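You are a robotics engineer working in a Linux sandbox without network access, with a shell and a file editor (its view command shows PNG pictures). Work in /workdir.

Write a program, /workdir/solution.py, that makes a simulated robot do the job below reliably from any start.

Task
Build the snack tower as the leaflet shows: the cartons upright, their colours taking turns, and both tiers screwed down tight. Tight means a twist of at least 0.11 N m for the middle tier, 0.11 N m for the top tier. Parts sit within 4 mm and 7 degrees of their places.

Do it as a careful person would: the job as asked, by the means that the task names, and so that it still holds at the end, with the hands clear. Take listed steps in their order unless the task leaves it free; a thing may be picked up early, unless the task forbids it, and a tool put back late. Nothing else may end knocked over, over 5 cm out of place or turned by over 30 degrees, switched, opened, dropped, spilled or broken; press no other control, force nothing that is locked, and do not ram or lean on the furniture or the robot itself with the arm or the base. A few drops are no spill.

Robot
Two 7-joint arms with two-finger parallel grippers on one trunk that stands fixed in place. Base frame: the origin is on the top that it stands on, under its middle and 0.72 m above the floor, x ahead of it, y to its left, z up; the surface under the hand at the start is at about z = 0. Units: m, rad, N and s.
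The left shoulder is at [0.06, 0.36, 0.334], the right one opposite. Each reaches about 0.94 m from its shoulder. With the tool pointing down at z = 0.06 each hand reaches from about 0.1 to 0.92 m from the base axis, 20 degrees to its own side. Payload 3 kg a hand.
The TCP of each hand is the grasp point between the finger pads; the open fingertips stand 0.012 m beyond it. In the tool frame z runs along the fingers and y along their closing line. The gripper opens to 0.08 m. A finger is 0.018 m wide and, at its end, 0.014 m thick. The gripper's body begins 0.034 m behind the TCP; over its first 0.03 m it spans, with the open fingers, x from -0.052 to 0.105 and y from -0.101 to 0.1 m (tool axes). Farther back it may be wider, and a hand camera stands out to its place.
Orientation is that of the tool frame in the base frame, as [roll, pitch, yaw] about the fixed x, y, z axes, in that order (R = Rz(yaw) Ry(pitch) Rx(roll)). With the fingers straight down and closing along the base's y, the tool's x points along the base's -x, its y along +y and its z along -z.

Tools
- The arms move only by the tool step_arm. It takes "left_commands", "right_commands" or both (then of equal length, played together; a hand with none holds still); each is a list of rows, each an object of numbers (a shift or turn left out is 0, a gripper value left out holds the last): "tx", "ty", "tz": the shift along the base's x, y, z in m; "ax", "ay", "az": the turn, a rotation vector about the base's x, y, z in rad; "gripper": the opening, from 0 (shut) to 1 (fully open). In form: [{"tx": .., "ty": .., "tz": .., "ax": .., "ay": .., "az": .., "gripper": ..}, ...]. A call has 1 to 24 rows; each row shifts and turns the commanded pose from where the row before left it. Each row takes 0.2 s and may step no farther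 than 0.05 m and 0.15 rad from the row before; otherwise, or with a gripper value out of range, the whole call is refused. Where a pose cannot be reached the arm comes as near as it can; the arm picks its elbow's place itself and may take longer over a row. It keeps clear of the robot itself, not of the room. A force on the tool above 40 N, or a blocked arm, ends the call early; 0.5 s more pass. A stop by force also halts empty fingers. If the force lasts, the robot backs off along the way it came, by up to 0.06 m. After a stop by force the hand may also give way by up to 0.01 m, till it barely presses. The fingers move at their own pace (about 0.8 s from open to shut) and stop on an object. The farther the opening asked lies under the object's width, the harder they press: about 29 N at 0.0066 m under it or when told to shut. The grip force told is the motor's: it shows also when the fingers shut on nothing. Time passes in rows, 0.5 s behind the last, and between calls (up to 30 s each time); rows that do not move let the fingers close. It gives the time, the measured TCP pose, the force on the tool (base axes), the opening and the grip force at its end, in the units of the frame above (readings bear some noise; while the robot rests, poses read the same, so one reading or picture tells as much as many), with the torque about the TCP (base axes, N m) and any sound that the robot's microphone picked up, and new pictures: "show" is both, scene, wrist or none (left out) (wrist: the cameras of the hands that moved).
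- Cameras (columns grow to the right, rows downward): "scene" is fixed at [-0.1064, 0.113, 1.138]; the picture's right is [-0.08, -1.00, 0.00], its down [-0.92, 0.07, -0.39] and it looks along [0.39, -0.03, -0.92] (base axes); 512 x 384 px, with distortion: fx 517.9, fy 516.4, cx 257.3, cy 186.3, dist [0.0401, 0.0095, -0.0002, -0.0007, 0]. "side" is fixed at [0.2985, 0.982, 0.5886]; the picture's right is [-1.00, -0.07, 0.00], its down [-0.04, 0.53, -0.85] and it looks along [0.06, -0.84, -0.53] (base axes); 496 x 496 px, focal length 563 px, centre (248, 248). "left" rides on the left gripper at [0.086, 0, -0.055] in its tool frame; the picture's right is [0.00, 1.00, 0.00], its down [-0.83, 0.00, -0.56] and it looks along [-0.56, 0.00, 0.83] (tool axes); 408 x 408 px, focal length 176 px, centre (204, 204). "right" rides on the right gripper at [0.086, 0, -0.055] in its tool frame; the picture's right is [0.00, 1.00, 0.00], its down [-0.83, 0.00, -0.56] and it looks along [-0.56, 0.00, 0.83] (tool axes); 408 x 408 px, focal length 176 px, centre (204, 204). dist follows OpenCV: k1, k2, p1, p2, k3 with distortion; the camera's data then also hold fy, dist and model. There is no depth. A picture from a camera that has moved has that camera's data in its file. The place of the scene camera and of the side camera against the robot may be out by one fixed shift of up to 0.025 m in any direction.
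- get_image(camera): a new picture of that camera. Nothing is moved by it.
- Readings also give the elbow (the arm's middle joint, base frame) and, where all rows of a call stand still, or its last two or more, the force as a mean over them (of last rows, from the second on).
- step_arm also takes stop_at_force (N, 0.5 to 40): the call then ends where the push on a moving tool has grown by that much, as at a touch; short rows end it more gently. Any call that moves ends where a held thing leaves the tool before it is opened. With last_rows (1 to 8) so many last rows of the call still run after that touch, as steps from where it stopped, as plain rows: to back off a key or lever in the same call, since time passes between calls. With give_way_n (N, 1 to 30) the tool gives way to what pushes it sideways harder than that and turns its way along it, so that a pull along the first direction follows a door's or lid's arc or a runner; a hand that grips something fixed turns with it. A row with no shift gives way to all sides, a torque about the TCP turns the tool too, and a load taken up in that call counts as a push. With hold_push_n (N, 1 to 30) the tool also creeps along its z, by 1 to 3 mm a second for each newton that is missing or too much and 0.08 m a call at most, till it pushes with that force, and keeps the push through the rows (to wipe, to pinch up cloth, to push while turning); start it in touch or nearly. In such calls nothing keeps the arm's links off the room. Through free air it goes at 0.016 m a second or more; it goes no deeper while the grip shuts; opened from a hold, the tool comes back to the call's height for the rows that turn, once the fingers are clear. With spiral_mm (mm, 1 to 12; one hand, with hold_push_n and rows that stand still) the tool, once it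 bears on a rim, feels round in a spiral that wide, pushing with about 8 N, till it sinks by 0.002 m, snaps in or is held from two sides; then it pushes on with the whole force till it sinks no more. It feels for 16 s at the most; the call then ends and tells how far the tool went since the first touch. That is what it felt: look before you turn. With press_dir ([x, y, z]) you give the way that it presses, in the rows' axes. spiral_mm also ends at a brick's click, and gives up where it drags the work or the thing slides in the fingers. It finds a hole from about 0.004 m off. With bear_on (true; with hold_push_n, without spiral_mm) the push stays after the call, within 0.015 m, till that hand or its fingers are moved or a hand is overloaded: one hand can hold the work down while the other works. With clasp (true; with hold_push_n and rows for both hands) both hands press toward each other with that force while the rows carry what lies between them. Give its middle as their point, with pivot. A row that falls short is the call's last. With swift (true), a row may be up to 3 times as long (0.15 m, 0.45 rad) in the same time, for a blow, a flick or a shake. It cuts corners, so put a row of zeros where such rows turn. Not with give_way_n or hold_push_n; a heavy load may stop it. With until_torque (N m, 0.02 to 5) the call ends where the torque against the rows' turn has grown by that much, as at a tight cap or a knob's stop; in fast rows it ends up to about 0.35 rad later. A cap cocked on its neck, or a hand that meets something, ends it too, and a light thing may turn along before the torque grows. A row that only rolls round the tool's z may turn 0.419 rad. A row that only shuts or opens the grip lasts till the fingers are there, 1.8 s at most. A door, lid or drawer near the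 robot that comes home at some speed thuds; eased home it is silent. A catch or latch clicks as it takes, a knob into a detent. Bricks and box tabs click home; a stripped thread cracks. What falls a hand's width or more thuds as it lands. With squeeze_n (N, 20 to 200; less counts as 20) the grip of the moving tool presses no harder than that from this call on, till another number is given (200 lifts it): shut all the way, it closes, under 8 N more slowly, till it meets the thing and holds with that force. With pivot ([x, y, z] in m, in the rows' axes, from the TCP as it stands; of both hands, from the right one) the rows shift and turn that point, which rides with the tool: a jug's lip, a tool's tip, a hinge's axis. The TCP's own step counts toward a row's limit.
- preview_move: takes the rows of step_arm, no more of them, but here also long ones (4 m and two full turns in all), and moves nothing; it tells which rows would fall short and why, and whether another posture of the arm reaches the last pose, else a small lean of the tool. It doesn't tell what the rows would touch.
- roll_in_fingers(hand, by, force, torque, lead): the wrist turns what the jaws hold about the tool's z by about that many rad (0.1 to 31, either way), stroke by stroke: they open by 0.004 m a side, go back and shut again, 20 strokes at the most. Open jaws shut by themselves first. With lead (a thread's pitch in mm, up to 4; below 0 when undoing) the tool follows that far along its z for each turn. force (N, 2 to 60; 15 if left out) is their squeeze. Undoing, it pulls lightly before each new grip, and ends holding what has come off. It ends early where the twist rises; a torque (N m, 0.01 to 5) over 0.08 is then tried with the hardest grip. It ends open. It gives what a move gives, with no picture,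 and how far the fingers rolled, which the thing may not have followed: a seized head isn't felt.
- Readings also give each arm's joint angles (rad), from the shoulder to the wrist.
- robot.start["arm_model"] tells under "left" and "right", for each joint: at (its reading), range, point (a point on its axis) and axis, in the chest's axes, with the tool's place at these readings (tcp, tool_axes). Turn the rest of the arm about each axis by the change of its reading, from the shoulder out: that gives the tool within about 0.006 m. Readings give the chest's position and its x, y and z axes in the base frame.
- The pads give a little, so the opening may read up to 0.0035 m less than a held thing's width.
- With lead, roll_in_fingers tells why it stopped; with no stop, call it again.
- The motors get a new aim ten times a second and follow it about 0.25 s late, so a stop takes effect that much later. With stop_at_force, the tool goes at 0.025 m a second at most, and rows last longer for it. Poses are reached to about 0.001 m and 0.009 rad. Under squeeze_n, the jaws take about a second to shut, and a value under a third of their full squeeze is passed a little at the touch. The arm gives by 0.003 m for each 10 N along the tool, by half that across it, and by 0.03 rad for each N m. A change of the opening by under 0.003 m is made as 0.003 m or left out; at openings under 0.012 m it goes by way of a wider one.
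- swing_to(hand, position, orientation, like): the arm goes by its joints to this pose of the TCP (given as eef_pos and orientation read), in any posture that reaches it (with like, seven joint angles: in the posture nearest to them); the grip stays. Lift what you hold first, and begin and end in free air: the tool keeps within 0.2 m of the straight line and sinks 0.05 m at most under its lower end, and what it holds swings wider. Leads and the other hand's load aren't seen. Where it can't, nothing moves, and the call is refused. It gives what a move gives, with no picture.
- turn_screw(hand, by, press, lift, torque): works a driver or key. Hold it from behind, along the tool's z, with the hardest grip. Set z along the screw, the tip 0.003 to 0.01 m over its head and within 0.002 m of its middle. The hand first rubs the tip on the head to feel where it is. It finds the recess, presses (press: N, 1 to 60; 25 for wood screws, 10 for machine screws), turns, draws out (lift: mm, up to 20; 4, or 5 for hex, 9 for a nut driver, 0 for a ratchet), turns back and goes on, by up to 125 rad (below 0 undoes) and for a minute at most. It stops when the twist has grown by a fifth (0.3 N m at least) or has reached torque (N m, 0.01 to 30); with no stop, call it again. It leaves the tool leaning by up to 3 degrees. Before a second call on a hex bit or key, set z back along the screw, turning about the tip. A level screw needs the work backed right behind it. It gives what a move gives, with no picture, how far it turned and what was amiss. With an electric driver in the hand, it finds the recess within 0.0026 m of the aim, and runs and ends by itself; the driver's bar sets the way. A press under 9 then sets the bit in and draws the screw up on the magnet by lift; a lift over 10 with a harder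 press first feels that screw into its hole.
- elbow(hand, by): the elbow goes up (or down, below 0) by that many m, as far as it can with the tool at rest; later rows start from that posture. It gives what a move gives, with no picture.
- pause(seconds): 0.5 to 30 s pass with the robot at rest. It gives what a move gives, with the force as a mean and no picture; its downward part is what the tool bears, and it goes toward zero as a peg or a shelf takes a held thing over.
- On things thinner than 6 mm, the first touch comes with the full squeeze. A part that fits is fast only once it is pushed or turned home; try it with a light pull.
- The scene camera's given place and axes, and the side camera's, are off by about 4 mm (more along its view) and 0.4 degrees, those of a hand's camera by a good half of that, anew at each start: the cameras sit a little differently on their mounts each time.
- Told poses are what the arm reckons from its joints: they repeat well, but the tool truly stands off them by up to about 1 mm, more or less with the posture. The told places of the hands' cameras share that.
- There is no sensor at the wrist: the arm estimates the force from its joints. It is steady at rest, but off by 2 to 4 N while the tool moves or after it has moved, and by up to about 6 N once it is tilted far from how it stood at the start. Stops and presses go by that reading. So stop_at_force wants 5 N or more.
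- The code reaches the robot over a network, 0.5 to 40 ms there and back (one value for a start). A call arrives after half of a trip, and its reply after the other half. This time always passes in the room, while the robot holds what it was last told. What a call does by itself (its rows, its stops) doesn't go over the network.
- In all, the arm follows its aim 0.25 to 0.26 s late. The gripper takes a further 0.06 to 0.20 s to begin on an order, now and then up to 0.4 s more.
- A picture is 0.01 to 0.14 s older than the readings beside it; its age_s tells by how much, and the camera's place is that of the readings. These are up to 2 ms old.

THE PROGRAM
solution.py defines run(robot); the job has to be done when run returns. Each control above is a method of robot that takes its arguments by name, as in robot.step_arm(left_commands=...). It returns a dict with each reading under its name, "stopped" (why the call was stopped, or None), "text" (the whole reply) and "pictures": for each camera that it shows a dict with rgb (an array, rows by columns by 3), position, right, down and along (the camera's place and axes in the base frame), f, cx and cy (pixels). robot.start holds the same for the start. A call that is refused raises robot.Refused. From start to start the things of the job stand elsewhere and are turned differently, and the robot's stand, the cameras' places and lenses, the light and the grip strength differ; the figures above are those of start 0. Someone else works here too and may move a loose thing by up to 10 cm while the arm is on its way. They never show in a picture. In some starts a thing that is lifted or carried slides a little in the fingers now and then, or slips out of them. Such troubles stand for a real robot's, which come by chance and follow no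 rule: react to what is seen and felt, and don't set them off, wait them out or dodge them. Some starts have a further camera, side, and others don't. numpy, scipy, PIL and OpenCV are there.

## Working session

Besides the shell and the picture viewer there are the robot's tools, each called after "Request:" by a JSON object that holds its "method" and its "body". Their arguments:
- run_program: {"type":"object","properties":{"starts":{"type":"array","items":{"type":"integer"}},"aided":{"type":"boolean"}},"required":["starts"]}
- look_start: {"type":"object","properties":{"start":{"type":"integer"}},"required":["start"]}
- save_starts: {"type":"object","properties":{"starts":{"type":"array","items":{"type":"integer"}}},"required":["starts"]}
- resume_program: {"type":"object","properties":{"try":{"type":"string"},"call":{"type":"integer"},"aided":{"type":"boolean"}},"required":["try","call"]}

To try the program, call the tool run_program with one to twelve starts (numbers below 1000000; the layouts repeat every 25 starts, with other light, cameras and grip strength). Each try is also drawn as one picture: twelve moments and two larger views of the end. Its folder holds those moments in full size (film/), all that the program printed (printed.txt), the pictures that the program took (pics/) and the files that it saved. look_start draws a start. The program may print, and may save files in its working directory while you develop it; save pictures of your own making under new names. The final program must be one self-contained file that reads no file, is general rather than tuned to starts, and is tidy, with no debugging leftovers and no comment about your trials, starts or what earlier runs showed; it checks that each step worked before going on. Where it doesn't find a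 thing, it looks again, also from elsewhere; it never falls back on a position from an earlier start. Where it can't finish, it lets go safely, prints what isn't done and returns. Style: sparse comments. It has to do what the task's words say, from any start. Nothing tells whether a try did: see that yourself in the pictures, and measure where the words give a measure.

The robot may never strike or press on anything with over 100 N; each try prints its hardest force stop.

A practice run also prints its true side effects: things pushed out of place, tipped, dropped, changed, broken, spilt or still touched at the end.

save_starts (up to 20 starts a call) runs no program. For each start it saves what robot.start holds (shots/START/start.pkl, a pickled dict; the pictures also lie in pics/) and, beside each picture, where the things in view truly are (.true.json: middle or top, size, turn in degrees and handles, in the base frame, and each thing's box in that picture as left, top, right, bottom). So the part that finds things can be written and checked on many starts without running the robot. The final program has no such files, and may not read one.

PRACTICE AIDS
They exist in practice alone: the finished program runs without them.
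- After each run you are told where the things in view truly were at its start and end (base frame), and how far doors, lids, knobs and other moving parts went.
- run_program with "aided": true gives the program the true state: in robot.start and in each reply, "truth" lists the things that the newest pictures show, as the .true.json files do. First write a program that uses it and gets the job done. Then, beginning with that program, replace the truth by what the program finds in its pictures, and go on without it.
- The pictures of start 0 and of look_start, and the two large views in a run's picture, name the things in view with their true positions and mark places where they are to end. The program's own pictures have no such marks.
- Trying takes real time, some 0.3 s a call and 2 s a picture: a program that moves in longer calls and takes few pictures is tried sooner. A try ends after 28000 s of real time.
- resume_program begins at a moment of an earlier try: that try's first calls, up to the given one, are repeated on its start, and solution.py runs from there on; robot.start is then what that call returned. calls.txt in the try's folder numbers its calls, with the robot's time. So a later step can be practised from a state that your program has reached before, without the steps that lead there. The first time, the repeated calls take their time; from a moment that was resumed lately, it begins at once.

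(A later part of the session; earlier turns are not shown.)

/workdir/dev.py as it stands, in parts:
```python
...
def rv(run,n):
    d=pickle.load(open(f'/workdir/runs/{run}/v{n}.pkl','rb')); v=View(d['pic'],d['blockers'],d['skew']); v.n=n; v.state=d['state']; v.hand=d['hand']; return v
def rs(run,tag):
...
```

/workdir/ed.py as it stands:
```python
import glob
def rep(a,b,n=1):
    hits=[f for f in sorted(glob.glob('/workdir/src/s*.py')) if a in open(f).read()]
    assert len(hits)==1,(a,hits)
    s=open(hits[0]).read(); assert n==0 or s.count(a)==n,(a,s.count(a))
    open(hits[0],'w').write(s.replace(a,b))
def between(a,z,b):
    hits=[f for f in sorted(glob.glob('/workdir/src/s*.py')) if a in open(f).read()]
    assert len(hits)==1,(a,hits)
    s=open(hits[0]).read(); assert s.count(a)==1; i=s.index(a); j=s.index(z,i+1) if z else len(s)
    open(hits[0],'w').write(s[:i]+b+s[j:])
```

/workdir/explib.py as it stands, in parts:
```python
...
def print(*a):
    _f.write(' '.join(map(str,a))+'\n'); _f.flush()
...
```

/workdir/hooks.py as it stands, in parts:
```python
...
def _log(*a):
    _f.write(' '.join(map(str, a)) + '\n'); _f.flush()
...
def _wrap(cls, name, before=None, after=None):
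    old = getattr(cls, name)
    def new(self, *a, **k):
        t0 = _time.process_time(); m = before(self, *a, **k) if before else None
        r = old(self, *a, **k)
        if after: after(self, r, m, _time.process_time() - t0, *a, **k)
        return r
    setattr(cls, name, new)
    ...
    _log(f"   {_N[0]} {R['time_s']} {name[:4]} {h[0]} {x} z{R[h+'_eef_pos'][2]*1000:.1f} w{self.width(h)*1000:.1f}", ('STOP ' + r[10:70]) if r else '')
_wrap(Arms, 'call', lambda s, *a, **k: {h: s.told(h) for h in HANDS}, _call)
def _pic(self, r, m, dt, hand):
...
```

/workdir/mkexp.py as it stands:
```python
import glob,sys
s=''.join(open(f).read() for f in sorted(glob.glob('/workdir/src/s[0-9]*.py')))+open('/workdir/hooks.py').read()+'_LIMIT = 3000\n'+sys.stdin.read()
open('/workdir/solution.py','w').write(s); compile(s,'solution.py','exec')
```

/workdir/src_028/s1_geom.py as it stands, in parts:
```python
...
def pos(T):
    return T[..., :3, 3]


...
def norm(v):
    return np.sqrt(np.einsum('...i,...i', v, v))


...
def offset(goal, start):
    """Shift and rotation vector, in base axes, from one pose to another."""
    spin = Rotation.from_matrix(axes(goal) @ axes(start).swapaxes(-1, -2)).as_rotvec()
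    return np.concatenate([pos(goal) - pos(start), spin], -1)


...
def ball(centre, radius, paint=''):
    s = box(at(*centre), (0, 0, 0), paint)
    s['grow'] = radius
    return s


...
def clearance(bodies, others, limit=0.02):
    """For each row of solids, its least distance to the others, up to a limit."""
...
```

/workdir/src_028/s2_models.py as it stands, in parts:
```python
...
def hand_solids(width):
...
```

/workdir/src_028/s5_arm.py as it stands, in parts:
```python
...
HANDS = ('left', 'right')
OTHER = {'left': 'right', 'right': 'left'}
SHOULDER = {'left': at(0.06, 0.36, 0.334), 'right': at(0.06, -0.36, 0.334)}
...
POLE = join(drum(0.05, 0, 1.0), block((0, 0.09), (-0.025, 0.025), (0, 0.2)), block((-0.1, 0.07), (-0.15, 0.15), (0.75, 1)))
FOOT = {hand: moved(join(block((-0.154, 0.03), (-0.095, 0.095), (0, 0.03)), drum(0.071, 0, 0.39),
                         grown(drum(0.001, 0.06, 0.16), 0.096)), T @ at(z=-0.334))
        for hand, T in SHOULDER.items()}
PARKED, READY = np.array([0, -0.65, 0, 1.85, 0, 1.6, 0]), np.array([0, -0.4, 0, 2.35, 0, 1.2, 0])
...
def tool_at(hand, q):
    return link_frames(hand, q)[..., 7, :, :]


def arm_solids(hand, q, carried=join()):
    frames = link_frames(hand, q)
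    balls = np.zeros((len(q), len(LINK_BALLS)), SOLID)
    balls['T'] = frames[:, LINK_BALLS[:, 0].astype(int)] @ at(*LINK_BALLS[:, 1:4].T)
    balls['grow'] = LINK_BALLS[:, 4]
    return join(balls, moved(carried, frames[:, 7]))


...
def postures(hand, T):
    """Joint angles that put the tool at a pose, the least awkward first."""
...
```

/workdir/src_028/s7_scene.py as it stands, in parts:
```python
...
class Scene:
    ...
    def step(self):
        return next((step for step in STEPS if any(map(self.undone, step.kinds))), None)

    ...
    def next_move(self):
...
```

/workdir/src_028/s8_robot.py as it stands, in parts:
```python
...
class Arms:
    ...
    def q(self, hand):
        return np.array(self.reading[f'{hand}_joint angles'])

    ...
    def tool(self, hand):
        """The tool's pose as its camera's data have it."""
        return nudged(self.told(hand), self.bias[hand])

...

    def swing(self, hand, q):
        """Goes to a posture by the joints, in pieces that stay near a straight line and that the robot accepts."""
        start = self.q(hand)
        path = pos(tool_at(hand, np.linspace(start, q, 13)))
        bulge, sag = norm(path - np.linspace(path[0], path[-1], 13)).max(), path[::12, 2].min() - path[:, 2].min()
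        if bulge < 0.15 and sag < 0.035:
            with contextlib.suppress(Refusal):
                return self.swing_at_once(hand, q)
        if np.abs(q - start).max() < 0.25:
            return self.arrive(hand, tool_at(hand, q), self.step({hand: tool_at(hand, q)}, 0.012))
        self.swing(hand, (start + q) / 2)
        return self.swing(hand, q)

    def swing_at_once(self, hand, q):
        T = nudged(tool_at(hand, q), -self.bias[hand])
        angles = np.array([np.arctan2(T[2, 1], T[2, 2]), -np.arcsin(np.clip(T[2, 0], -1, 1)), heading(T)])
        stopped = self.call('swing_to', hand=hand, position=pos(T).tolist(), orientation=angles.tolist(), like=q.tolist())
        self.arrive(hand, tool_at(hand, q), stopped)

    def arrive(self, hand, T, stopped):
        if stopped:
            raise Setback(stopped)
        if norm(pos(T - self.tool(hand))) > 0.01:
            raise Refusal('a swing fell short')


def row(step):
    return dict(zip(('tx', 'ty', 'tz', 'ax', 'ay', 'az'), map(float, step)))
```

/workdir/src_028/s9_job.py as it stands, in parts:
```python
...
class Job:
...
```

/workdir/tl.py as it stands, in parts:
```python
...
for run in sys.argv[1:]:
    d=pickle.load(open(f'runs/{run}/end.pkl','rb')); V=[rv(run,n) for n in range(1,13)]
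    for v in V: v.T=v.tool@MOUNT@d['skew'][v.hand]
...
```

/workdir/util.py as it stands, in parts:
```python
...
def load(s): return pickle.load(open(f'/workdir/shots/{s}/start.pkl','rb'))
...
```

View /workdir/v/a.png

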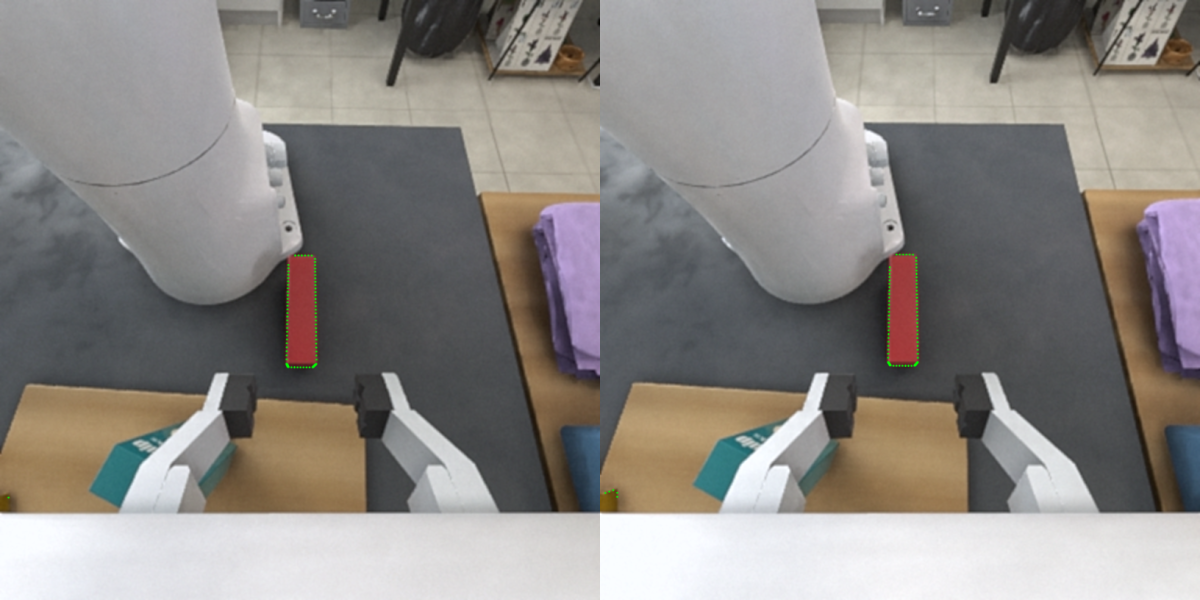

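```bash
cd /workdir && head -330 runs/028_start71/out.txt | grep 'FOUND\|DOUBT\|MOVE\|SETB' | cut -c1-420 | head -24; for s in 53 56; do grep -B7 CRASH runs/028_start$s/out.txt | cut -c1-170; grep -A22 CRASH runs/028_start$s/out.txt | grep -o ', in .*' | tr '\n' ' '; echo; done
```

```text
 FOUND [12.1s] base[0.31 0.07 0.  ] q0.77 hoop[ 0.47 -0.38  0.01] q0.81 middle[ 0.28 -0.19  0.01] q0.77 top[ 0.46 -0.14  0.01] q0.84 holder[ 0.28 -0.35  0.01] q0.79 parts board[ 0.38 -0.25 -0.  ] q0.86 carton board[0.32 0.36 0.  ] q0.63 leaflet[0.47 0.18 0.  ] q0.90 teal[0.2  0.34 0.02] q0.68 teal[0.33 0.29 0.05] q0.63 red[0.42 0.49 0.05] q0.74 red[0.31 0.56 0.01] q0.71 red[0.15 0.45 0.02] q0.67 pink[0.34 0.43 0.04] 
 FOUND [0.8s] missing {'teal': 1}
 FOUND [0.8s] missing {'teal': 1}
  look v14 0.1s DOUBT top[ 0.46 -0.14  0.01]
 FOUND [1.0s] top[ 0.46 -0.14  0.01] q0.66 missing {'teal': 1}
 FOUND [0.8s] missing {'teal': 1}
 FOUND [0.9s] missing {'teal': 1}
MOVE seat red[0.418 0.487 0.052] lean 1 -> [0.335 0.016 0.064] lean 0 left cost 0.1 w48 tilt 10/10 [0.2s] real 132
MOVE seat teal[0.325 0.289 0.052] lean 0 -> [0.367 0.067 0.064] lean 0 left cost 0.3 w22 tilt 20/20 [0.1s] real 180
MOVE aside red[0.307 0.564 0.011] lean 89 -> [0.58  0.533 0.011] lean 90 left cost 4.0 w48 tilt 1/0 [0.5s] real 221
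MOVE seat red[0.581 0.533 0.012] lean 91 -> [0.339 0.121 0.064] lean 0 left cost 1.7 w48 tilt 41/50 [0.1s] real 271
  look v42 0.1s hold q0.84 (-0.1 0.4 0.5|0.2 -0.2 0.3) err(-0.5 -0.8 -0.2) tilt 0.9/0; base q0.70 d(-0.1 -0.8 0.0|0.0 0.0 -0.1) err(-0.9 -1.2 0.0) tilt 0.0/0; DOUBT top[ 0.46 -0.14  0.01]
SETBACK things are not where they were
  look v43 0.1s hold q0.87 (0.4 -0.0 0.3|0.2 -0.8 0.2) err(-2.3 -1.3 -0.0) tilt 59.2/59; DOUBT top[ 0.46 -0.14  0.01]
  look v44 0.1s hold q0.73 (0.2 0.2 0.4|0.1 -0.5 0.2) err(-1.4 -1.1 -0.3) tilt 34.4/34; DOUBT top[ 0.46 -0.14  0.01]
  look v45 0.1s hold q0.85 (0.4 0.1 0.3|0.3 -0.1 0.3) err(-1.7 -1.4 0.5) tilt 35.0/34; DOUBT top[ 0.46 -0.14  0.01]
 FOUND [0.2s] top[ 0.45 -0.23  0.01] q0.86 missing {'teal': 1}
MOVE aside yellow[0.225 0.252 0.035] lean 0 -> [0.38  0.293 0.036] lean 0 right cost 1.2 w17 tilt 20/20 [1.3s] real 378
  look v50 0.1s yellow q0.64 d(-0.5 0.4 -0.3|0.7 -0.6 1.0) err(-1.2 -0.1 -0.8) tilt 0.8/0; DOUBT pink[0.27 0.44 0.04]
SETBACK things are not where they were
MOVE aside yellow[0.225 0.252 0.035] lean 1 -> [ 0.58  -0.127  0.028] lean 0 right cost 1.1 w17 tilt 21/20 [1.4s] real 402
  look v53 0.1s yellow q0.83 d(0.1 0.1 0.2|0.3 0.1 -0.2) err(-1.0 -0.2 -0.3) tilt 0.6/0; DOUBT pink[0.27 0.44 0.04]
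SETBACK things are not where they were
MOVE aside yellow[0.225 0.252 0.036] lean 1 -> [ 0.58  -0.127  0.028] lean 0 right cost 1.2 w38 tilt 1/0 [1.2s] real 416
   1836 1899.3 step l n1 by(-0.2 0.1 0.4|0.1 -0.1 -0.0) e(-0.7 0.2 0.4|0.4 -0.2 0.1) F[-0.1, 0.1, -0.3] Tz 0.05 z161.9 w0.2 
   1837 1900.1 step l n1 by(0.3 -0.1 0.2|-0.2 0.0 -0.1) e(-0.6 -0.1 0.1|0.2 -0.0 0.0) F[0.1, 0.4, -0.1] Tz 0.08 z162.2 w0.2 
   1838 1900.9 step l n1 by(0.3 -0.2 0.1|-0.2 0.1 -0.0) e(0.9 -0.5 -0.1|-0.3 -0.2 0.0) F[0.4, 1.1, -0.1] Tz 0.08 z162.2 w0.2 
   1839 1901.7 step l n1 by(0.5 0.2 0.2|0.1 0.1 -0.0) e(-0.6 -0.2 -0.2|-0.1 -0.1 0.0) F[0.4, 1.1, 0.3] Tz 0.09 z162.2 w0.2 
   1840 1902.5 step l n1 by(0.6 0.2 0.2|0.1 0.1 0.1) e(0.3 1.0 1.0|-0.1 -0.1 -0.1) F[-0.7, 0.3, 0.5] Tz 0.16 z163.4 w0.2 
   1841 1903.2 step l n1 by(-0.4 -0.2 -1.2|0.1 0.1 0.0) e(-0.2 -0.8 -0.3|-0.1 0.4 -0.0) F[2.2, 0.8, 2.8] Tz 0.04 z161.9 w0.2 
   1842 1904.0 step l n1 by(-0.1 0.2 -0.3|0.1 -0.2 -0.0) e(0.5 0.0 -0.9|0.5 -0.2 0.1) F[0.1, 0.5, 1.9] Tz 0.04 z160.7 w0.2 
CRASH Traceback (most recent call last):
, in _build , in build , in _advance , in advance , in roll , in let_go , in swing 
   1284 1140.7 step l n1 by(0.2 0.1 -0.4|-0.1 0.0 0.1) e(0.4 0.8 -0.6|0.1 -0.0 -0.1) F[0.1, 1.2, 1.8] Tz 0.05 z97.7 w45.5 
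   1285 1141.4 step l n1 by(-0.2 -0.4 0.1|-0.1 0.0 0.1) e(0.5 0.0 -0.1|-0.2 -0.3 0.4) F[-0.6, 2.9, 0.1] Tz 0.06 z97.7 w45.5 
   1286 1142.2 step l n1 by(-0.1 -0.3 0.6|0.1 0.1 -0.2) e(-0.6 -0.7 0.4|-0.1 -0.1 0.2) F[-0.9, 3.3, -0.1] Tz 0.07 z98.7 w45.5 
   1287 1142.9 step l n1 by(-0.5 0.2 -0.3|0.1 0.2 -0.3) e(0.6 -0.2 0.1|0.2 0.3 -0.3) F[-1.5, 3.4, 1.2] Tz -0.06 z98.5 w45.5 
   1288 1143.6 step l n1 by(-0.5 0.3 -0.3|-0.0 -0.1 0.1) e(-0.6 0.1 0.2|0.1 -0.0 -0.0) F[-1.1, 3.1, 0.7] Tz 0.1 z98.4 w45.5 
   1289 1144.3 step l n1 by(0.4 -0.0 -0.1|-0.1 -0.0 0.0) e(-0.6 0.1 -1.1|0.1 0.2 -0.0) F[-0.9, 3.1, 1.9] Tz 0.16 z97.2 w45.5 
   1290 1145.0 step l n1 by(0.5 0.1 0.5|-0.0 -0.1 0.0) e(1.2 0.2 0.6|-0.2 -0.4 0.1) F[-0.5, 1.7, 1.7] Tz 0.09 z98.3 w45.5 
CRASH Traceback (most recent call last):
, in _build , in build , in _advance , in advance , in pick , in approach , in swing_near , in swing 
```

```bash
cd /workdir && for s in 53 56; do n=$(grep -n 'MOVE' runs/028_start$s/out.txt | tail -1 | cut -d: -f1); sed -n "$((n)),$((n+19))p" runs/028_start$s/out.txt | cut -c1-150; echo; done;  grep -B4 'fell short' runs/028_start5{6,9}/out.txt | cut -d- -f2- | cut -c1-150
```

```text
MOVE roll lollipop[ 0.264 -0.382  0.018] lean 83 -> [ 0.235 -0.375  0.018] lean 83 left cost 6.3 w0 tilt 15/15 [0.9s] real 2037
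   854 1103.4 swin r dq 0.00 e(-0.5 -0.3 0.0) q[-0.  -0.7 -0.   1.8  0.   1.6  0.3] z686.4 w30.8 
   855 1107.8 swin l dq 0.02 e(0.0 -0.2 0.1) q[ 1.1  0.8  0.2  1.4  0.   0.7 -2.1] z149.4 w80.0 
   856 1111.1 step l n1 g0.0 e(-0.1 0.0 -0.1|0.0 0.0 0.0) F[2.6, 1.5, 2.3] Tz 0.04 z149.3 w0.2 
  look v189 0.1s lollipop q0.75 d(0.7 0.6 0.6|0.9 -0.2 -0.4) err(0.2 2.3 0.8) tilt 83.6/82;
   858 1112.4 swin l dq 0.04 e(0.0 0.4 -0.2) q[ 1.1  1.   0.2  1.3 -0.   0.6 -2.1] z60.0 w0.2 
  look v190 0.1s lollipop q0.78 d(-1.4 -1.2 -1.3|0.7 -0.2 -1.0) err(-0.8 1.0 -0.2) tilt 84.3/82;
   860 1114.7 step l n8 by(-2.5 -5.4 -15.7|-0.1 -0.0 -0.8) e(-0.1 -0.7 0.2|0.1 0.0 0.3) F[1.6, 1.3, 4.0] Tz 0.05 z44.5 w0.1 
   861 1116.5 step l n5 by(0.1 0.7 -6.2|-0.1 -0.0 -0.3) e(-0.1 -0.4 6.2|-0.2 -0.0 -0.2) F[0.7, 0.9, 2.9] Tz 0.1 z44.5 w0.1 STOP  row 5 (left hand): th
   862 1119.6 step l n13 by(-29.2 6.9 -1.5|0.0 0.0 0.0) e(0.8 0.8 -0.3|0.0 0.0 0.0) F[1.9, -0.8, 2.3] Tz -0.06 z42.7 w0.2 
   863 1120.5 step l n2 by(0.0 0.0 6.0|0.0 0.0 0.0) e(-0.6 0.4 -0.1|0.0 0.0 0.0) F[0.8, -0.7, 0.8] Tz 0.04 z48.6 w0.2 
   864 1121.3 step l n1 g0.0 e(0.0 -0.1 0.3|0.0 0.0 0.0) F[1.1, -0.7, 0.4] Tz 0.04 z48.9 w0.2 
   865 1122.2 step l n2 by(1.0 3.8 14.5|0.0 0.0 0.0) e(0.3 -0.2 0.1|0.0 0.0 0.0) F[1.7, -0.8, -0.3] Tz 0.09 z63.5 w0.2 
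   866 1124.2 step l n5 by(3.8 8.1 57.8|0.2 0.0 0.8) e(-0.2 0.5 -0.3|-0.3 -0.2 -0.2) F[1.1, 0.9, -1.2] Tz 0.02 z121.0 w0.2 
   867 1125.4 step l n3 by(0.0 6.8 25.2|0.7 -0.2 0.3) e(0.6 0.0 -0.3|0.3 0.2 0.2) F[0.2, -0.6, 1.3] Tz 0.04 z145.9 w0.2 
   868 1126.2 step l n1 by(-0.5 4.4 10.2|0.4 -0.0 0.1) e(-0.2 -0.2 -0.0|0.1 0.1 -0.1) F[0.7, -0.5, 0.9] Tz 0.0 z156.1 w0.2 
   869 1127.0 step l n1 by(-0.9 2.3 5.0|0.2 0.1 0.1) e(-0.8 0.3 0.5|-0.3 -0.1 -0.1) F[1.3, -1.8, 0.2] Tz 0.09 z161.6 w0.2 
   870 1127.8 step l n1 by(-0.3 1.0 2.1|0.2 0.1 0.0) e(0.5 -0.0 0.0|-0.2 -0.1 -0.0) F[0.5, -1.3, -0.9] Tz -0.03 z163.7 w0.2 
   871 1128.6 step l n1 by(0.0 0.5 1.1|0.2 0.1 0.1) e(0.2 -0.9 0.1|0.3 -0.0 -0.1) F[0.4, -0.8, -0.9] Tz -0.03 z164.9 w0.2 
   872 1129.4 step l n1 by(-0.5 0.9 0.3|-0.1 0.1 0.1) e(-0.1 0.3 -0.7|0.1 -0.1 -0.1) F[1.1, -0.9, 0.3] Tz -0.04 z164.5 w0.2 

MOVE seat middle[ 0.243 -0.314  0.008] lean 0 -> [ 0.316 -0.083  0.116] lean 0 left cost 0.3 w30 tilt 0/0 [0.1s] real 837
   309 436.6 swin r dq 0.02 e(-0.9 0.0 -0.6) q[-0.  -0.7  0.   1.9  0.   1.6 -1.8] z685.8 w7.4 
   310 438.5 swin l dq 0.07 e(0.3 -1.1 0.4) q[ 0.5 -0.   0.2  1.7 -0.1  1.3 -0.6] z497.9 w31.5 
   311 439.8 swin l dq 0.04 e(-0.3 0.1 -1.2) q[ 0.8  0.3  0.2  1.6 -0.1  1.1 -1. ] z353.5 w31.5 
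   312 441.5 swin l dq 0.03 e(0.5 0.6 0.2) q[ 1.   0.5  0.2  1.6 -0.1  1.1 -1.2] z274.8 w31.5 
   313 445.7 step l n12 by(-105.1 -51.1 -83.0|1.7 1.0 -22.2) e(-0.8 -0.9 -0.1|-0.2 -0.2 0.2) F[0.2, 1.0, 0.5] Tz 0.27 z191.7 w31.5 
   314 446.6 step l n1 g46.0 e(0.1 0.0 0.0|0.0 0.0 0.0) F[0.2, 0.9, 0.5] Tz 0.27 z191.7 w45.5 
  look v100 0.1s middle q0.78 d(0.2 -0.1 0.3|0.0 0.0 0.1) err(-0.3 0.4 0.6) tilt 0.0/0;
   316 448.5 step l n5 by(-4.3 -0.3 -50.6|0.8 1.1 -0.5) e(-1.0 -0.5 0.6|-0.0 0.1 0.1) F[-0.6, 1.4, 1.1] Tz 0.34 z141.7 w45.5 
   317 449.5 step l n2 by(-4.1 2.5 -19.7|1.0 0.5 -0.5) e(0.3 0.1 -0.4|0.0 0.1 -0.4) F[0.0, 1.4, 1.7] Tz 0.22 z121.6 w45.5 
   318 450.2 step l n1 by(-2.6 1.6 -10.2|0.6 0.1 -0.1) e(-0.6 0.0 -0.0|-0.2 -0.4 0.3) F[-0.5, -0.4, 1.8] Tz 0.01 z111.4 w45.5 
   319 450.9 step l n1 by(-1.3 1.4 -6.5|0.6 0.3 -0.4) e(1.1 -0.1 -0.1|0.2 0.2 -0.0) F[-0.9, 1.6, 2.3] Tz 0.17 z104.8 w45.5 
   320 451.6 step l n1 by(-1.5 0.9 -3.2|0.2 0.1 -0.2) e(-0.4 0.3 0.0|-0.2 -0.1 0.2) F[-0.7, 2.3, 1.9] Tz 0.12 z101.6 w45.5 
   321 452.3 step l n1 by(-0.2 0.4 -1.7|0.2 0.0 -0.2) e(-0.3 -0.1 0.5|0.0 0.4 -0.3) F[-0.1, 1.1, 1.7] Tz 0.12 z100.4 w45.5 
   322 453.0 step l n1 by(0.1 0.2 -1.3|0.1 -0.2 0.1) e(0.2 -0.4 -0.3|0.1 -0.5 -0.2) F[-0.7, 0.5, 1.1] Tz 0.05 z98.8 w45.5 
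   323 453.7 step l n1 by(-0.4 0.3 -0.2|-0.0 0.1 0.1) e(0.4 -0.3 0.2|0.0 -0.1 -0.1) F[-0.6, 0.5, 1.1] Tz 0.05 z98.8 w45.5 
   324 454.4 step l n1 by(-0.4 0.3 -0.2|-0.0 0.1 0.1) e(-0.5 0.0 -0.8|0.3 0.4 0.5) F[-0.9, 0.9, 0.8] Tz 0.18 z97.8 w45.5 
   325 455.1 step l n1 by(0.4 0.0 0.6|-0.2 -0.2 -0.2) e(-0.3 0.4 0.6|-0.5 -0.1 0.2) F[-0.8, 1.0, 1.7] Tz -0.11 z99.0 w45.5 
   326 455.9 step l n1 by(0.8 -0.0 -0.4|0.2 -0.1 -0.1) e(0.3 0.4 0.1|0.3 -0.2 -0.3) F[-1.5, 1.7, 1.5] Tz 0.16 z98.7 w45.5 
   327 456.6 step l n1 by(-0.2 -0.3 -0.1|-0.0 0.1 0.1) e(0.1 -0.7 0.3|0.0 -0.1 -0.1) F[-1.4, 1.0, 1.1] Tz 0.1 z98.9 w45.5 

   175 251.7 step l n1 g64.0 e(0.1 0.0 0.0|0.0 0.0 0.0) F[-0.9, 1.7, 1.4] Tz 0.21 z145.6 w64.2 
  look v61 0.1s red q0.91 d(-0.0 0.0 -0.1|0.0 -0.2 0.1) err(-0.2 0.4 0.1) tilt 80.6/81;
   177 252.7 step l n2 by(9.8 0.5 -14.5|0.9 -2.6 1.1) e(-1.5 0.2 2.6|0.0 0.7 -0.2) F[0.6, 1.7, 0.7] Tz 0.13 z133.7 w64.2 
   178 253.4 step l n2 by(4.7 0.6 -21.4|1.2 -1.6 1.2) e(-4.8 -0.6 21.5|-1.2 1.6 -1.2) F[0.5, 1.7, 0.7] Tz 0.14 z133.8 w64.2 
runs/028_start56/out.txt:SETBACK a swing fell short
-
   179 255.5 swin l dq 0.10 e(0.1 0.2 -0.2) q[-2.2  0.2  1.6  2.9 -2.6 -0.4  1. ] z145.9 w64.2 
  look v62 0.1s red q0.90 d(-0.1 -0.2 -0.0|0.2 -0.0 0.1) err(-0.4 0.2 0.0) tilt 80.5/81;
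   181 256.6 step l n2 by(9.9 0.4 -14.6|1.0 -2.6 1.1) e(-1.1 -0.7 1.9|-0.1 0.6 0.0) F[-0.3, 1.8, 2.3] Tz -0.09 z133.2 w64.2 
   182 257.3 step l n2 by(4.4 1.2 -20.7|1.3 -1.4 1.0) e(-4.4 -0.9 20.7|-1.3 1.4 -1.0) F[-0.4, 1.9, 2.1] Tz -0.08 z133.2 w64.2 
runs/028_start56/out.txt:SETBACK a swing fell short
-
   232 322.0 step l n1 g54.0 e(0.0 0.0 0.0|0.0 0.0 0.0) F[-1.1, -0.6, 1.5] Tz 0.04 z151.3 w54.4 
  look v77 0.1s teal q0.61 d(0.4 4.2 -0.4|-0.3 0.5 -0.1) err(0.1 -0.1 -0.5) tilt 89.9/90;
   234 323.9 step l n3 by(8.1 -1.3 -25.9|2.5 -0.9 0.4) e(-0.2 0.3 0.6|0.1 -0.2 0.0) F[-2.4, -0.7, 1.0] Tz 0.23 z126.0 w54.4 
   235 324.7 step l n2 by(0.8 1.4 -14.3|1.5 0.6 0.2) e(-0.7 -1.4 14.4|-1.5 -0.6 -0.2) F[-2.3, -0.8, 1.0] Tz 0.22 z126.1 w54.4 
runs/028_start59/out.txt:SETBACK a swing fell short
```

```bash
cd /workdir && export OMP_NUM_THREADS=1 && cat > t.py <<'E'
from dev import *
def rep(tag,q,qo,h='left'):
    A=arm_solids(h,q[None],hand_solids(.04))[0]; O=arm_solids(OTHER[h],qo[None])[0]
    d=np.array([clearance(A[k:k+1][None],ball(pos(SHOULDER[OTHER[h]]),0),.4)[0] for k in range(len(A))]); e=np.array([clearance(A[k:k+1][None],O,.4)[0] for k in range(len(A))]); p=np.array([clearance(A[k:k+1][None],POLE,.4)[0] for k in range(len(A))])
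    f=np.array([clearance(A[k:k+1][None],ball(pos(SHOULDER[h]),0),.4)[0] for k in range(16,len(A))]); g=np.array([clearance(A[k:k+1][None],FOOT[h],.4)[0] for k in range(16,len(A))])
    print(tag,q.round(2),f'shoulder {d.min():.3f}#{d.argmin()} arm {e.min():.3f}#{e.argmin()} pole {p.min():.3f}#{p.argmin()} {pos(A["T"][p.argmin()]).round(2)} own {f.min():.3f}#{16+f.argmin()} foot {g.min():.3f}#{16+g.argmin()}')
for run,ns in (('028_start53',(189,190)),('028_start56',(100,61,62)),('028_start59',(77,))):
    for n in ns:
        s=rv(run,n).state; rep(f'{run[-2:]} v{n}',np.array(s['left_joint angles']),np.array(s['right_joint angles']))
    d=pickle.load(open(f'runs/{run}/end.pkl','rb'))
sc=rs('028_start56',100); m=sc.next_move(); rep('plan',m.start.q,PARKED); rep('hover',m.start.empty_hover,PARKED)
E
python t.py; tail -5 runs/028_start56/out.txt | cut -c1-150; python - <<'E'
import pickle
for r,n in (('56',100),('56',62)): print(pickle.load(open(f'/workdir/runs/028_start{r}/v{n}.pkl','rb'))['state']['text'][:200])
E
sed -n '175,190p' runs/028_start56/calls.txt | tr '\n' ';'
```

```text
53 v189 [ 1.14  0.83  0.18  1.39  0.    0.71 -2.13] shoulder 0.159#22 arm 0.085#21 pole 0.024#13 [0.11 0.08 0.5 ] own 0.400#16 foot 0.343#16
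53 v190 [ 1.14  0.99  0.19  1.34 -0.03  0.6  -2.14] shoulder 0.176#23 arm 0.105#22 pole 0.024#13 [0.12 0.06 0.45] own 0.400#16 foot 0.354#16
56 v100 [ 0.87  0.68  0.55  1.56 -0.4   1.01 -1.29] shoulder 0.137#35 arm 0.071#35 pole 0.075#13 [0.14 0.12 0.55] own 0.400#16 foot 0.323#16
56 v61 [-2.22  0.24  1.64  2.87 -2.58 -0.41  1.02] shoulder 0.400#0 arm 0.400#0 pole 0.205#5 [0.   0.31 0.33] own 0.121#34 foot 0.025#31
56 v62 [-2.21  0.24  1.65  2.87 -2.59 -0.41  1.04] shoulder 0.400#0 arm 0.400#0 pole 0.205#5 [-0.    0.32  0.33] own 0.121#34 foot 0.026#31
59 v77 [ 1.89 -0.19  0.15  2.89  2.68 -0.45 -3.2 ] shoulder 0.400#0 arm 0.306#31 pole 0.038#21 [-0.06  0.13  0.35] own 0.133#23 foot 0.025#31
plan [ 1.19  0.82  0.14  1.57 -0.15  0.76 -1.43] shoulder 0.135#23 arm 0.069#22 pole 0.015#13 [0.1  0.07 0.5 ] own 0.400#16 foot 0.330#16
hover [ 1.17  0.6   0.17  1.58 -0.12  0.96 -1.45] shoulder 0.138#35 arm 0.068#22 pole 0.033#13 [0.09 0.11 0.55] own 0.400#16 foot 0.321#16

   1291 1146.8 step l n6 by(30.0 0.0 40.0|0.0 0.0 0.0) e(-1.3 0.1 0.4|-0.0 0.1 -0.1) F[0.1, 1.4, -0.2] Tz 0.13 z138.7 w45.5 
   1292 1148.8 swin l dq 0.01 e(0.5 0.6 0.2) q[ 0.4  0.1  0.4  1.7 -0.3  1.3 -1.2] z446.6 w45.5 
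   1293 1151.4 swin l dq 0.03 e(0.3 -0.7 0.3) q[ 0.  -0.6 -0.   1.8 -0.   1.6 -1.2] z686.0 w45.5 
END ['base', 'teal', 'teal', 'red', 'red', 'red', 'teal', 'hoop'] real 1981 cpu 55
taken
taken
175 251.7 s step_arm;176 251.7 s get_image;177 252.7 s step_arm;178 253.4 s step_arm;179 255.5 s swing_to;180 255.5 s get_image;181 256.6 s step_arm;182 257.3 s step_arm;183 260.9 s swing_to;184 262.8 s swing_to;185 264.3 s swing_to;186 266.0 s swing_to;187 266.0 s get_image;188 267.7 s swing_to;189 267.7 s get_image;190 270.3 s step_arm;
```

```bash
cd /workdir && export OMP_NUM_THREADS=1 && cat > t.py <<'E'
from dev import *
Q={h:[] for h in HANDS}
for f in glob.glob('runs/02[2578]_start*/v*.pkl'):
    s=pickle.load(open(f,'rb'))['state']
    for h in HANDS: Q[h].append(s[h+'_joint angles'])
Q={h:np.unique(np.array(Q[h]).round(3),axis=0) for h in HANDS}; pickle.dump(Q,open('Q.pkl','wb'))
for h in HANDS:
    A=arm_solids(h,Q[h],hand_solids(.03)); print(h,len(A))
    for name,S,k in (('pole',POLE,8),('oshoulder',ball(pos(SHOULDER[OTHER[h]]),0),8),('own',ball(pos(SHOULDER[h]),0),16),('foot',FOOT[h],16)):
        d=clearance(A[:,k:],S,.3); o=np.argsort(d)[:12]
        print(' ',name,[f'{d[i]*1000:.0f}#{k+clearance(A[i,k:,None],S,.3).argmin()}' for i in o], np.percentile(d,[2,5,10]).round(3))
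E
python t.py
```

```text
left 3083
  pole ['6#33', '8#31', '10#31', '11#13', '11#13', '12#13', '12#13', '13#13', '13#13', '14#13', '14#13', '15#13'] [0.028 0.046 0.064]
  oshoulder ['118#24', '120#24', '121#23', '121#24', '122#24', '122#23', '127#34', '129#34', '129#34', '131#23', '135#23', '137#23'] [0.158 0.179 0.23 ]
  own ['106#19', '111#34', '111#34', '113#34', '116#23', '116#23', '116#23', '116#23', '116#23', '116#23', '118#34', '119#19'] [0.136 0.156 0.178]
  foot ['8#31', '14#31', '15#31', '17#31', '17#31', '19#31', '21#31', '21#33', '22#32', '22#33', '25#32', '25#31'] [0.043 0.054 0.084]
right 2506
  pole ['-6#11', '6#11', '9#11', '10#21', '12#20', '13#19', '13#20', '14#20', '14#20', '15#19', '15#18', '15#19'] [0.026 0.043 0.062]
  oshoulder ['105#20', '109#20', '116#20', '120#20', '122#23', '122#20', '123#34', '123#34', '124#23', '124#34', '126#23', '126#20'] [0.147 0.169 0.24 ]
  own ['110#19', '113#19', '114#19', '115#19', '117#34', '117#34', '122#19', '124#24', '124#34', '124#34', '125#24', '126#34'] [0.141 0.182 0.207]
  foot ['8#32', '8#32', '11#34', '14#32', '15#32', '15#32', '16#31', '16#32', '17#31', '17#31', '17#31', '19#31'] [0.037 0.075 0.116]
```

```bash
cd /workdir && export OMP_NUM_THREADS=1 && python - <<'E'
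from ed import *
between("    def swing(self, hand, q):","    def swing_at_once",'''    def swing(self, hand, q, start=None):
        """Goes to a posture by the joints, in pieces that stay near a straight line and that the robot accepts."""
        start = self.q(hand) if start is None else start
        path = pos(tool_at(hand, np.linspace(start, q, 13)))
        bulge, sag = norm(path - np.linspace(path[0], path[-1], 13)).max(), path[::12, 2].min() - path[:, 2].min()
        if bulge < 0.15 and sag < 0.035:
            with contextlib.suppress(Refusal):
                return self.swing_at_once(hand, q)
        if np.abs(q - start).max() < 0.25:
            return self.arrive(hand, tool_at(hand, q), self.step({hand: tool_at(hand, q)}, 0.012))
        self.swing(hand, (start + q) / 2, start)
        return self.swing(hand, q, (start + q) / 2)

''')
s=open('hooks.py').read()
s=s.replace("_wrap(Arms, 'call',","""_c0 = Arms.call
def _c1(self, name, **k):
    try: return _c0(self, name, **k)
    except Refusal as e: _log('   REFUSED', np.round(k.get('like', 0), 2), str(e)[22:200]); raise
Arms.call = _c1
_wrap(Arms, 'call',""")
open('hooks.py','w').write(s)
E
python mkexp.py <<'E'
def _run(robot):
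    a=Job(robot).arms; A=np.array
    def t(q,h='left'):
        try: a.swing_at_once(h,A(q)); return True
        except Setback as e: return False
    def pv(q):
        _log('PV',robot.preview_move(left_commands=[row(offset(tool_at('left',A(q)),a.tool('left'))/4)]*4)['text'][:250])
    a.swing('right',A([0,-.65,0,1.85,0,1.6,-1.8])); a.swing('left',PARKED)
    P=[1.0,0.5,0.2,1.6,-0.1,1.1,-1.2]; H=[1.17,0.6,0.17,1.58,-0.12,0.96,-1.45]; L=[1.18,0.76,0.15,1.57,-0.14,0.82,-1.43]
    a.swing('left',A([0.5,0,0.2,1.7,-0.1,1.3,-0.6])); a.swing('left',A(P))
    for q1 in (0,-.4,.4):
        t([q1,-.65,0,1.85,0,1.6,-1.8],'right'); _log('q1',q1); t(H); t(L); a.swing('left',A(P))
    t([0,-.65,0,1.85,0,1.6,-1.8],'right')
    for q in postures('left',tool_at('left',A(H)))[:8]: _log('alt',q.round(2)); t(q); a.swing('left',A(P))
    a.swing('left',A([0.5,0,0.2,1.7,-0.1,1.3,-0.6])); a.swing('left',PARKED)
E
```

```text
(no output)
```

Request:
{"method": "run_program", "body": {"starts": [0], "aided": true}}

```text
start 0: the program ran to its end; ended at 32 s after 35 calls; force stops 1, the hardest at 40 N; side effects: none; picture: runs/029_start0/film.png
truly, at the start (base frame, m): gold tower base middle [0.325, 0.135, 0.062], turned -92.0 degrees; red biscuit carton middle [0.438, 0.47, 0.052], turned -13.0 degrees; teal biscuit carton middle [0.176, 0.532, 0.024], turned 14.0 degrees; red biscuit carton middle [0.416, 0.393, 0.052], turned 110.0 degrees; teal biscuit carton middle [0.32, 0.357, 0.052], turned 26.0 degrees; red biscuit carton middle [0.539, 0.446, 0.024], turned 106.0 degrees; teal biscuit carton middle [0.427, 0.31, 0.052], turned 38.0 degrees; pink sweet carton middle [0.324, 0.506, 0.036], turned 44.0 degrees; yellow sweet carton middle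 [0.263, 0.287, 0.036], turned 89.0 degrees; pink sweet carton middle [0.409, 0.531, 0.036], turned -10.0 degrees; yellow sweet carton middle [0.307, 0.423, 0.036], turned -148.0 degrees; purple ribbon hoop middle [0.464, -0.385, 0.019], turned -162.0 degrees; orange lollipop middle [0.199, -0.289, 0.007], turned -26.0 degrees; orange lollipop middle [0.44, -0.25, 0.015], turned -167.0 degrees; orange lollipop middle [0.326, -0.369, 0.012], turned -172.0 degrees; middle tier middle [0.309, -0.08, 0.047], turned -94.0 degrees
truly, at the end (base frame, m): gold tower base middle [0.325, 0.135, 0.062], turned -92.0 degrees; red biscuit carton middle [0.438, 0.47, 0.052], turned -13.0 degrees; teal biscuit carton middle [0.176, 0.532, 0.024], turned 14.0 degrees; red biscuit carton middle [0.416, 0.393, 0.052], turned 110.0 degrees; teal biscuit carton middle [0.32, 0.357, 0.052], turned 26.0 degrees; red biscuit carton middle [0.539, 0.446, 0.024], turned 106.0 degrees; teal biscuit carton middle [0.427, 0.31, 0.052], turned 38.0 degrees; pink sweet carton middle [0.324, 0.506, 0.036], turned 44.0 degrees; yellow sweet carton middle [0.263, 0.287, 0.036], turned 89.0 degrees; pink sweet carton middle [0.409, 0.531, 0.036], turned -10.0 degrees; yellow sweet carton middle [0.307, 0.423, 0.036], turned -148.0 degrees; purple ribbon hoop middle [0.464, -0.385, 0.019], turned -162.0 degrees; orange lollipop middle [0.199, -0.289, 0.007], turned -26.0 degrees; orange lollipop middle [0.44, -0.25, 0.015], turned -167.0 degrees; orange lollipop middle [0.326, -0.369, 0.012], turned -172.0 degrees; middle tier middle [0.309, -0.08, 0.047], turned -94.0 degrees
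```

```bash
cd /workdir && cut -c1-250 runs/029_start0/out.txt | sed 's/e([^)]*)//' | tail -n +5
```

```text
   5 10.7 swin r dq 0.01  q[-0.  -0.6  0.   1.8  0.   1.6 -1.8] z686.3 w80.0 
q1 0
   REFUSED [ 1.17  0.6   0.17  1.58 -0.12  0.96 -1.45] it found no way there; nothing moved
   REFUSED [ 1.18  0.76  0.15  1.57 -0.14  0.82 -1.43] it found no way there; nothing moved
   6 12.2 swin l dq 0.03  q[ 1.   0.5  0.2  1.6 -0.1  1.1 -1.2] z241.8 w80.0 
   7 13.4 swin r dq 0.19  q[-0.2 -0.6  0.   1.8  0.   1.6 -1.8] z686.2 w80.0 STOP ight hand): the force on the tool passed its limit at 40 N (
q1 -0.4
   REFUSED [ 1.17  0.6   0.17  1.58 -0.12  0.96 -1.45] it found no way there; nothing moved
   REFUSED [ 1.18  0.76  0.15  1.57 -0.14  0.82 -1.43] it found no way there; nothing moved
   8 14.1 swin l dq 0.03  q[ 1.   0.5  0.2  1.6 -0.1  1.1 -1.2] z242.7 w80.0 
   9 15.9 swin r dq 0.01  q[ 0.4 -0.6 -0.   1.8 -0.   1.6 -1.8] z685.9 w80.0 
q1 0.4
   10 16.9 swin l dq 0.03  q[ 1.1  0.6  0.2  1.6 -0.1  1.  -1.4] z194.5 w80.0 
   11 17.9 swin l dq 0.04  q[ 1.1  0.8  0.2  1.6 -0.2  0.8 -1.4] z99.2 w80.0 
   12 19.0 swin l dq 0.03  q[ 1.   0.5  0.2  1.6 -0.1  1.1 -1.2] z242.4 w80.0 
   13 20.4 swin r dq 0.01  q[-0.  -0.6  0.   1.8  0.   1.6 -1.8] z685.5 w80.0 
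alt [ 1.12  0.61  0.23  1.58 -0.16  0.96 -1.43]
   REFUSED [ 1.12  0.61  0.23  1.58 -0.16  0.96 -1.43] it found no way there; nothing moved
   14 21.2 swin l dq 0.03  q[ 1.   0.5  0.2  1.6 -0.1  1.1 -1.2] z242.2 w80.0 
alt [ 1.25  0.59  0.07  1.58 -0.05  0.96 -1.49]
   REFUSED [ 1.25  0.59  0.07  1.58 -0.05  0.96 -1.49] it found no way there; nothing moved
   15 21.9 swin l dq 0.03  q[ 1.   0.5  0.2  1.6 -0.1  1.1 -1.2] z242.2 w80.0 
alt [ 1.    0.63  0.37  1.58 -0.27  0.98 -1.37]
   REFUSED [ 1.    0.63  0.37  1.58 -0.27  0.98 -1.37] it found no way there; nothing moved
   16 22.6 swin l dq 0.03  q[ 1.   0.5  0.2  1.6 -0.1  1.1 -1.2] z242.2 w80.0 
alt [ 1.38  0.59 -0.08  1.58  0.05  0.96 -1.55]
   REFUSED [ 1.38  0.59 -0.08  1.58  0.05  0.96 -1.55] it found no way there; nothing moved
   17 23.4 swin l dq 0.03  q[ 1.   0.5  0.2  1.6 -0.1  1.1 -1.2] z242.2 w80.0 
alt [ 0.89  0.66  0.52  1.57 -0.37  1.   -1.31]
   REFUSED [ 0.89  0.66  0.52  1.57 -0.37  1.   -1.31] it found no way there; nothing moved
   18 24.1 swin l dq 0.03  q[ 1.   0.5  0.2  1.6 -0.1  1.1 -1.2] z242.2 w80.0 
alt [ 1.5   0.61 -0.23  1.58  0.16  0.96 -1.61]
   REFUSED [ 1.5   0.61 -0.23  1.58  0.16  0.96 -1.61] it found no way there; nothing moved
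   19 24.8 swin l dq 0.03  q[ 1.   0.5  0.2  1.6 -0.1  1.1 -1.2] z242.2 w80.0 
alt [ 0.79  0.71  0.66  1.56 -0.49  1.03 -1.25]
   20 26.2 swin l dq 0.00  q[ 0.8  0.7  0.7  1.6 -0.5  1.  -1.2] z194.2 w80.0 
   21 27.6 swin l dq 0.03  q[ 1.   0.5  0.2  1.6 -0.1  1.1 -1.2] z242.6 w80.0 
alt [ 1.62  0.63 -0.38  1.58  0.26  0.98 -1.67]
   REFUSED [ 1.62  0.63 -0.38  1.58  0.26  0.98 -1.67] it found no way there; nothing moved
   22 28.3 swin l dq 0.03  q[ 1.   0.5  0.2  1.6 -0.1  1.1 -1.2] z242.5 w80.0 
   23 29.9 swin l dq 0.05  q[ 0.5 -0.   0.2  1.7 -0.1  1.3 -0.6] z490.7 w80.0 
   24 32.4 swin l dq 0.00  q[ 0.  -0.6 -0.   1.8  0.   1.6  0. ] z686.0 w80.0 
END [] real 37 cpu 1
```

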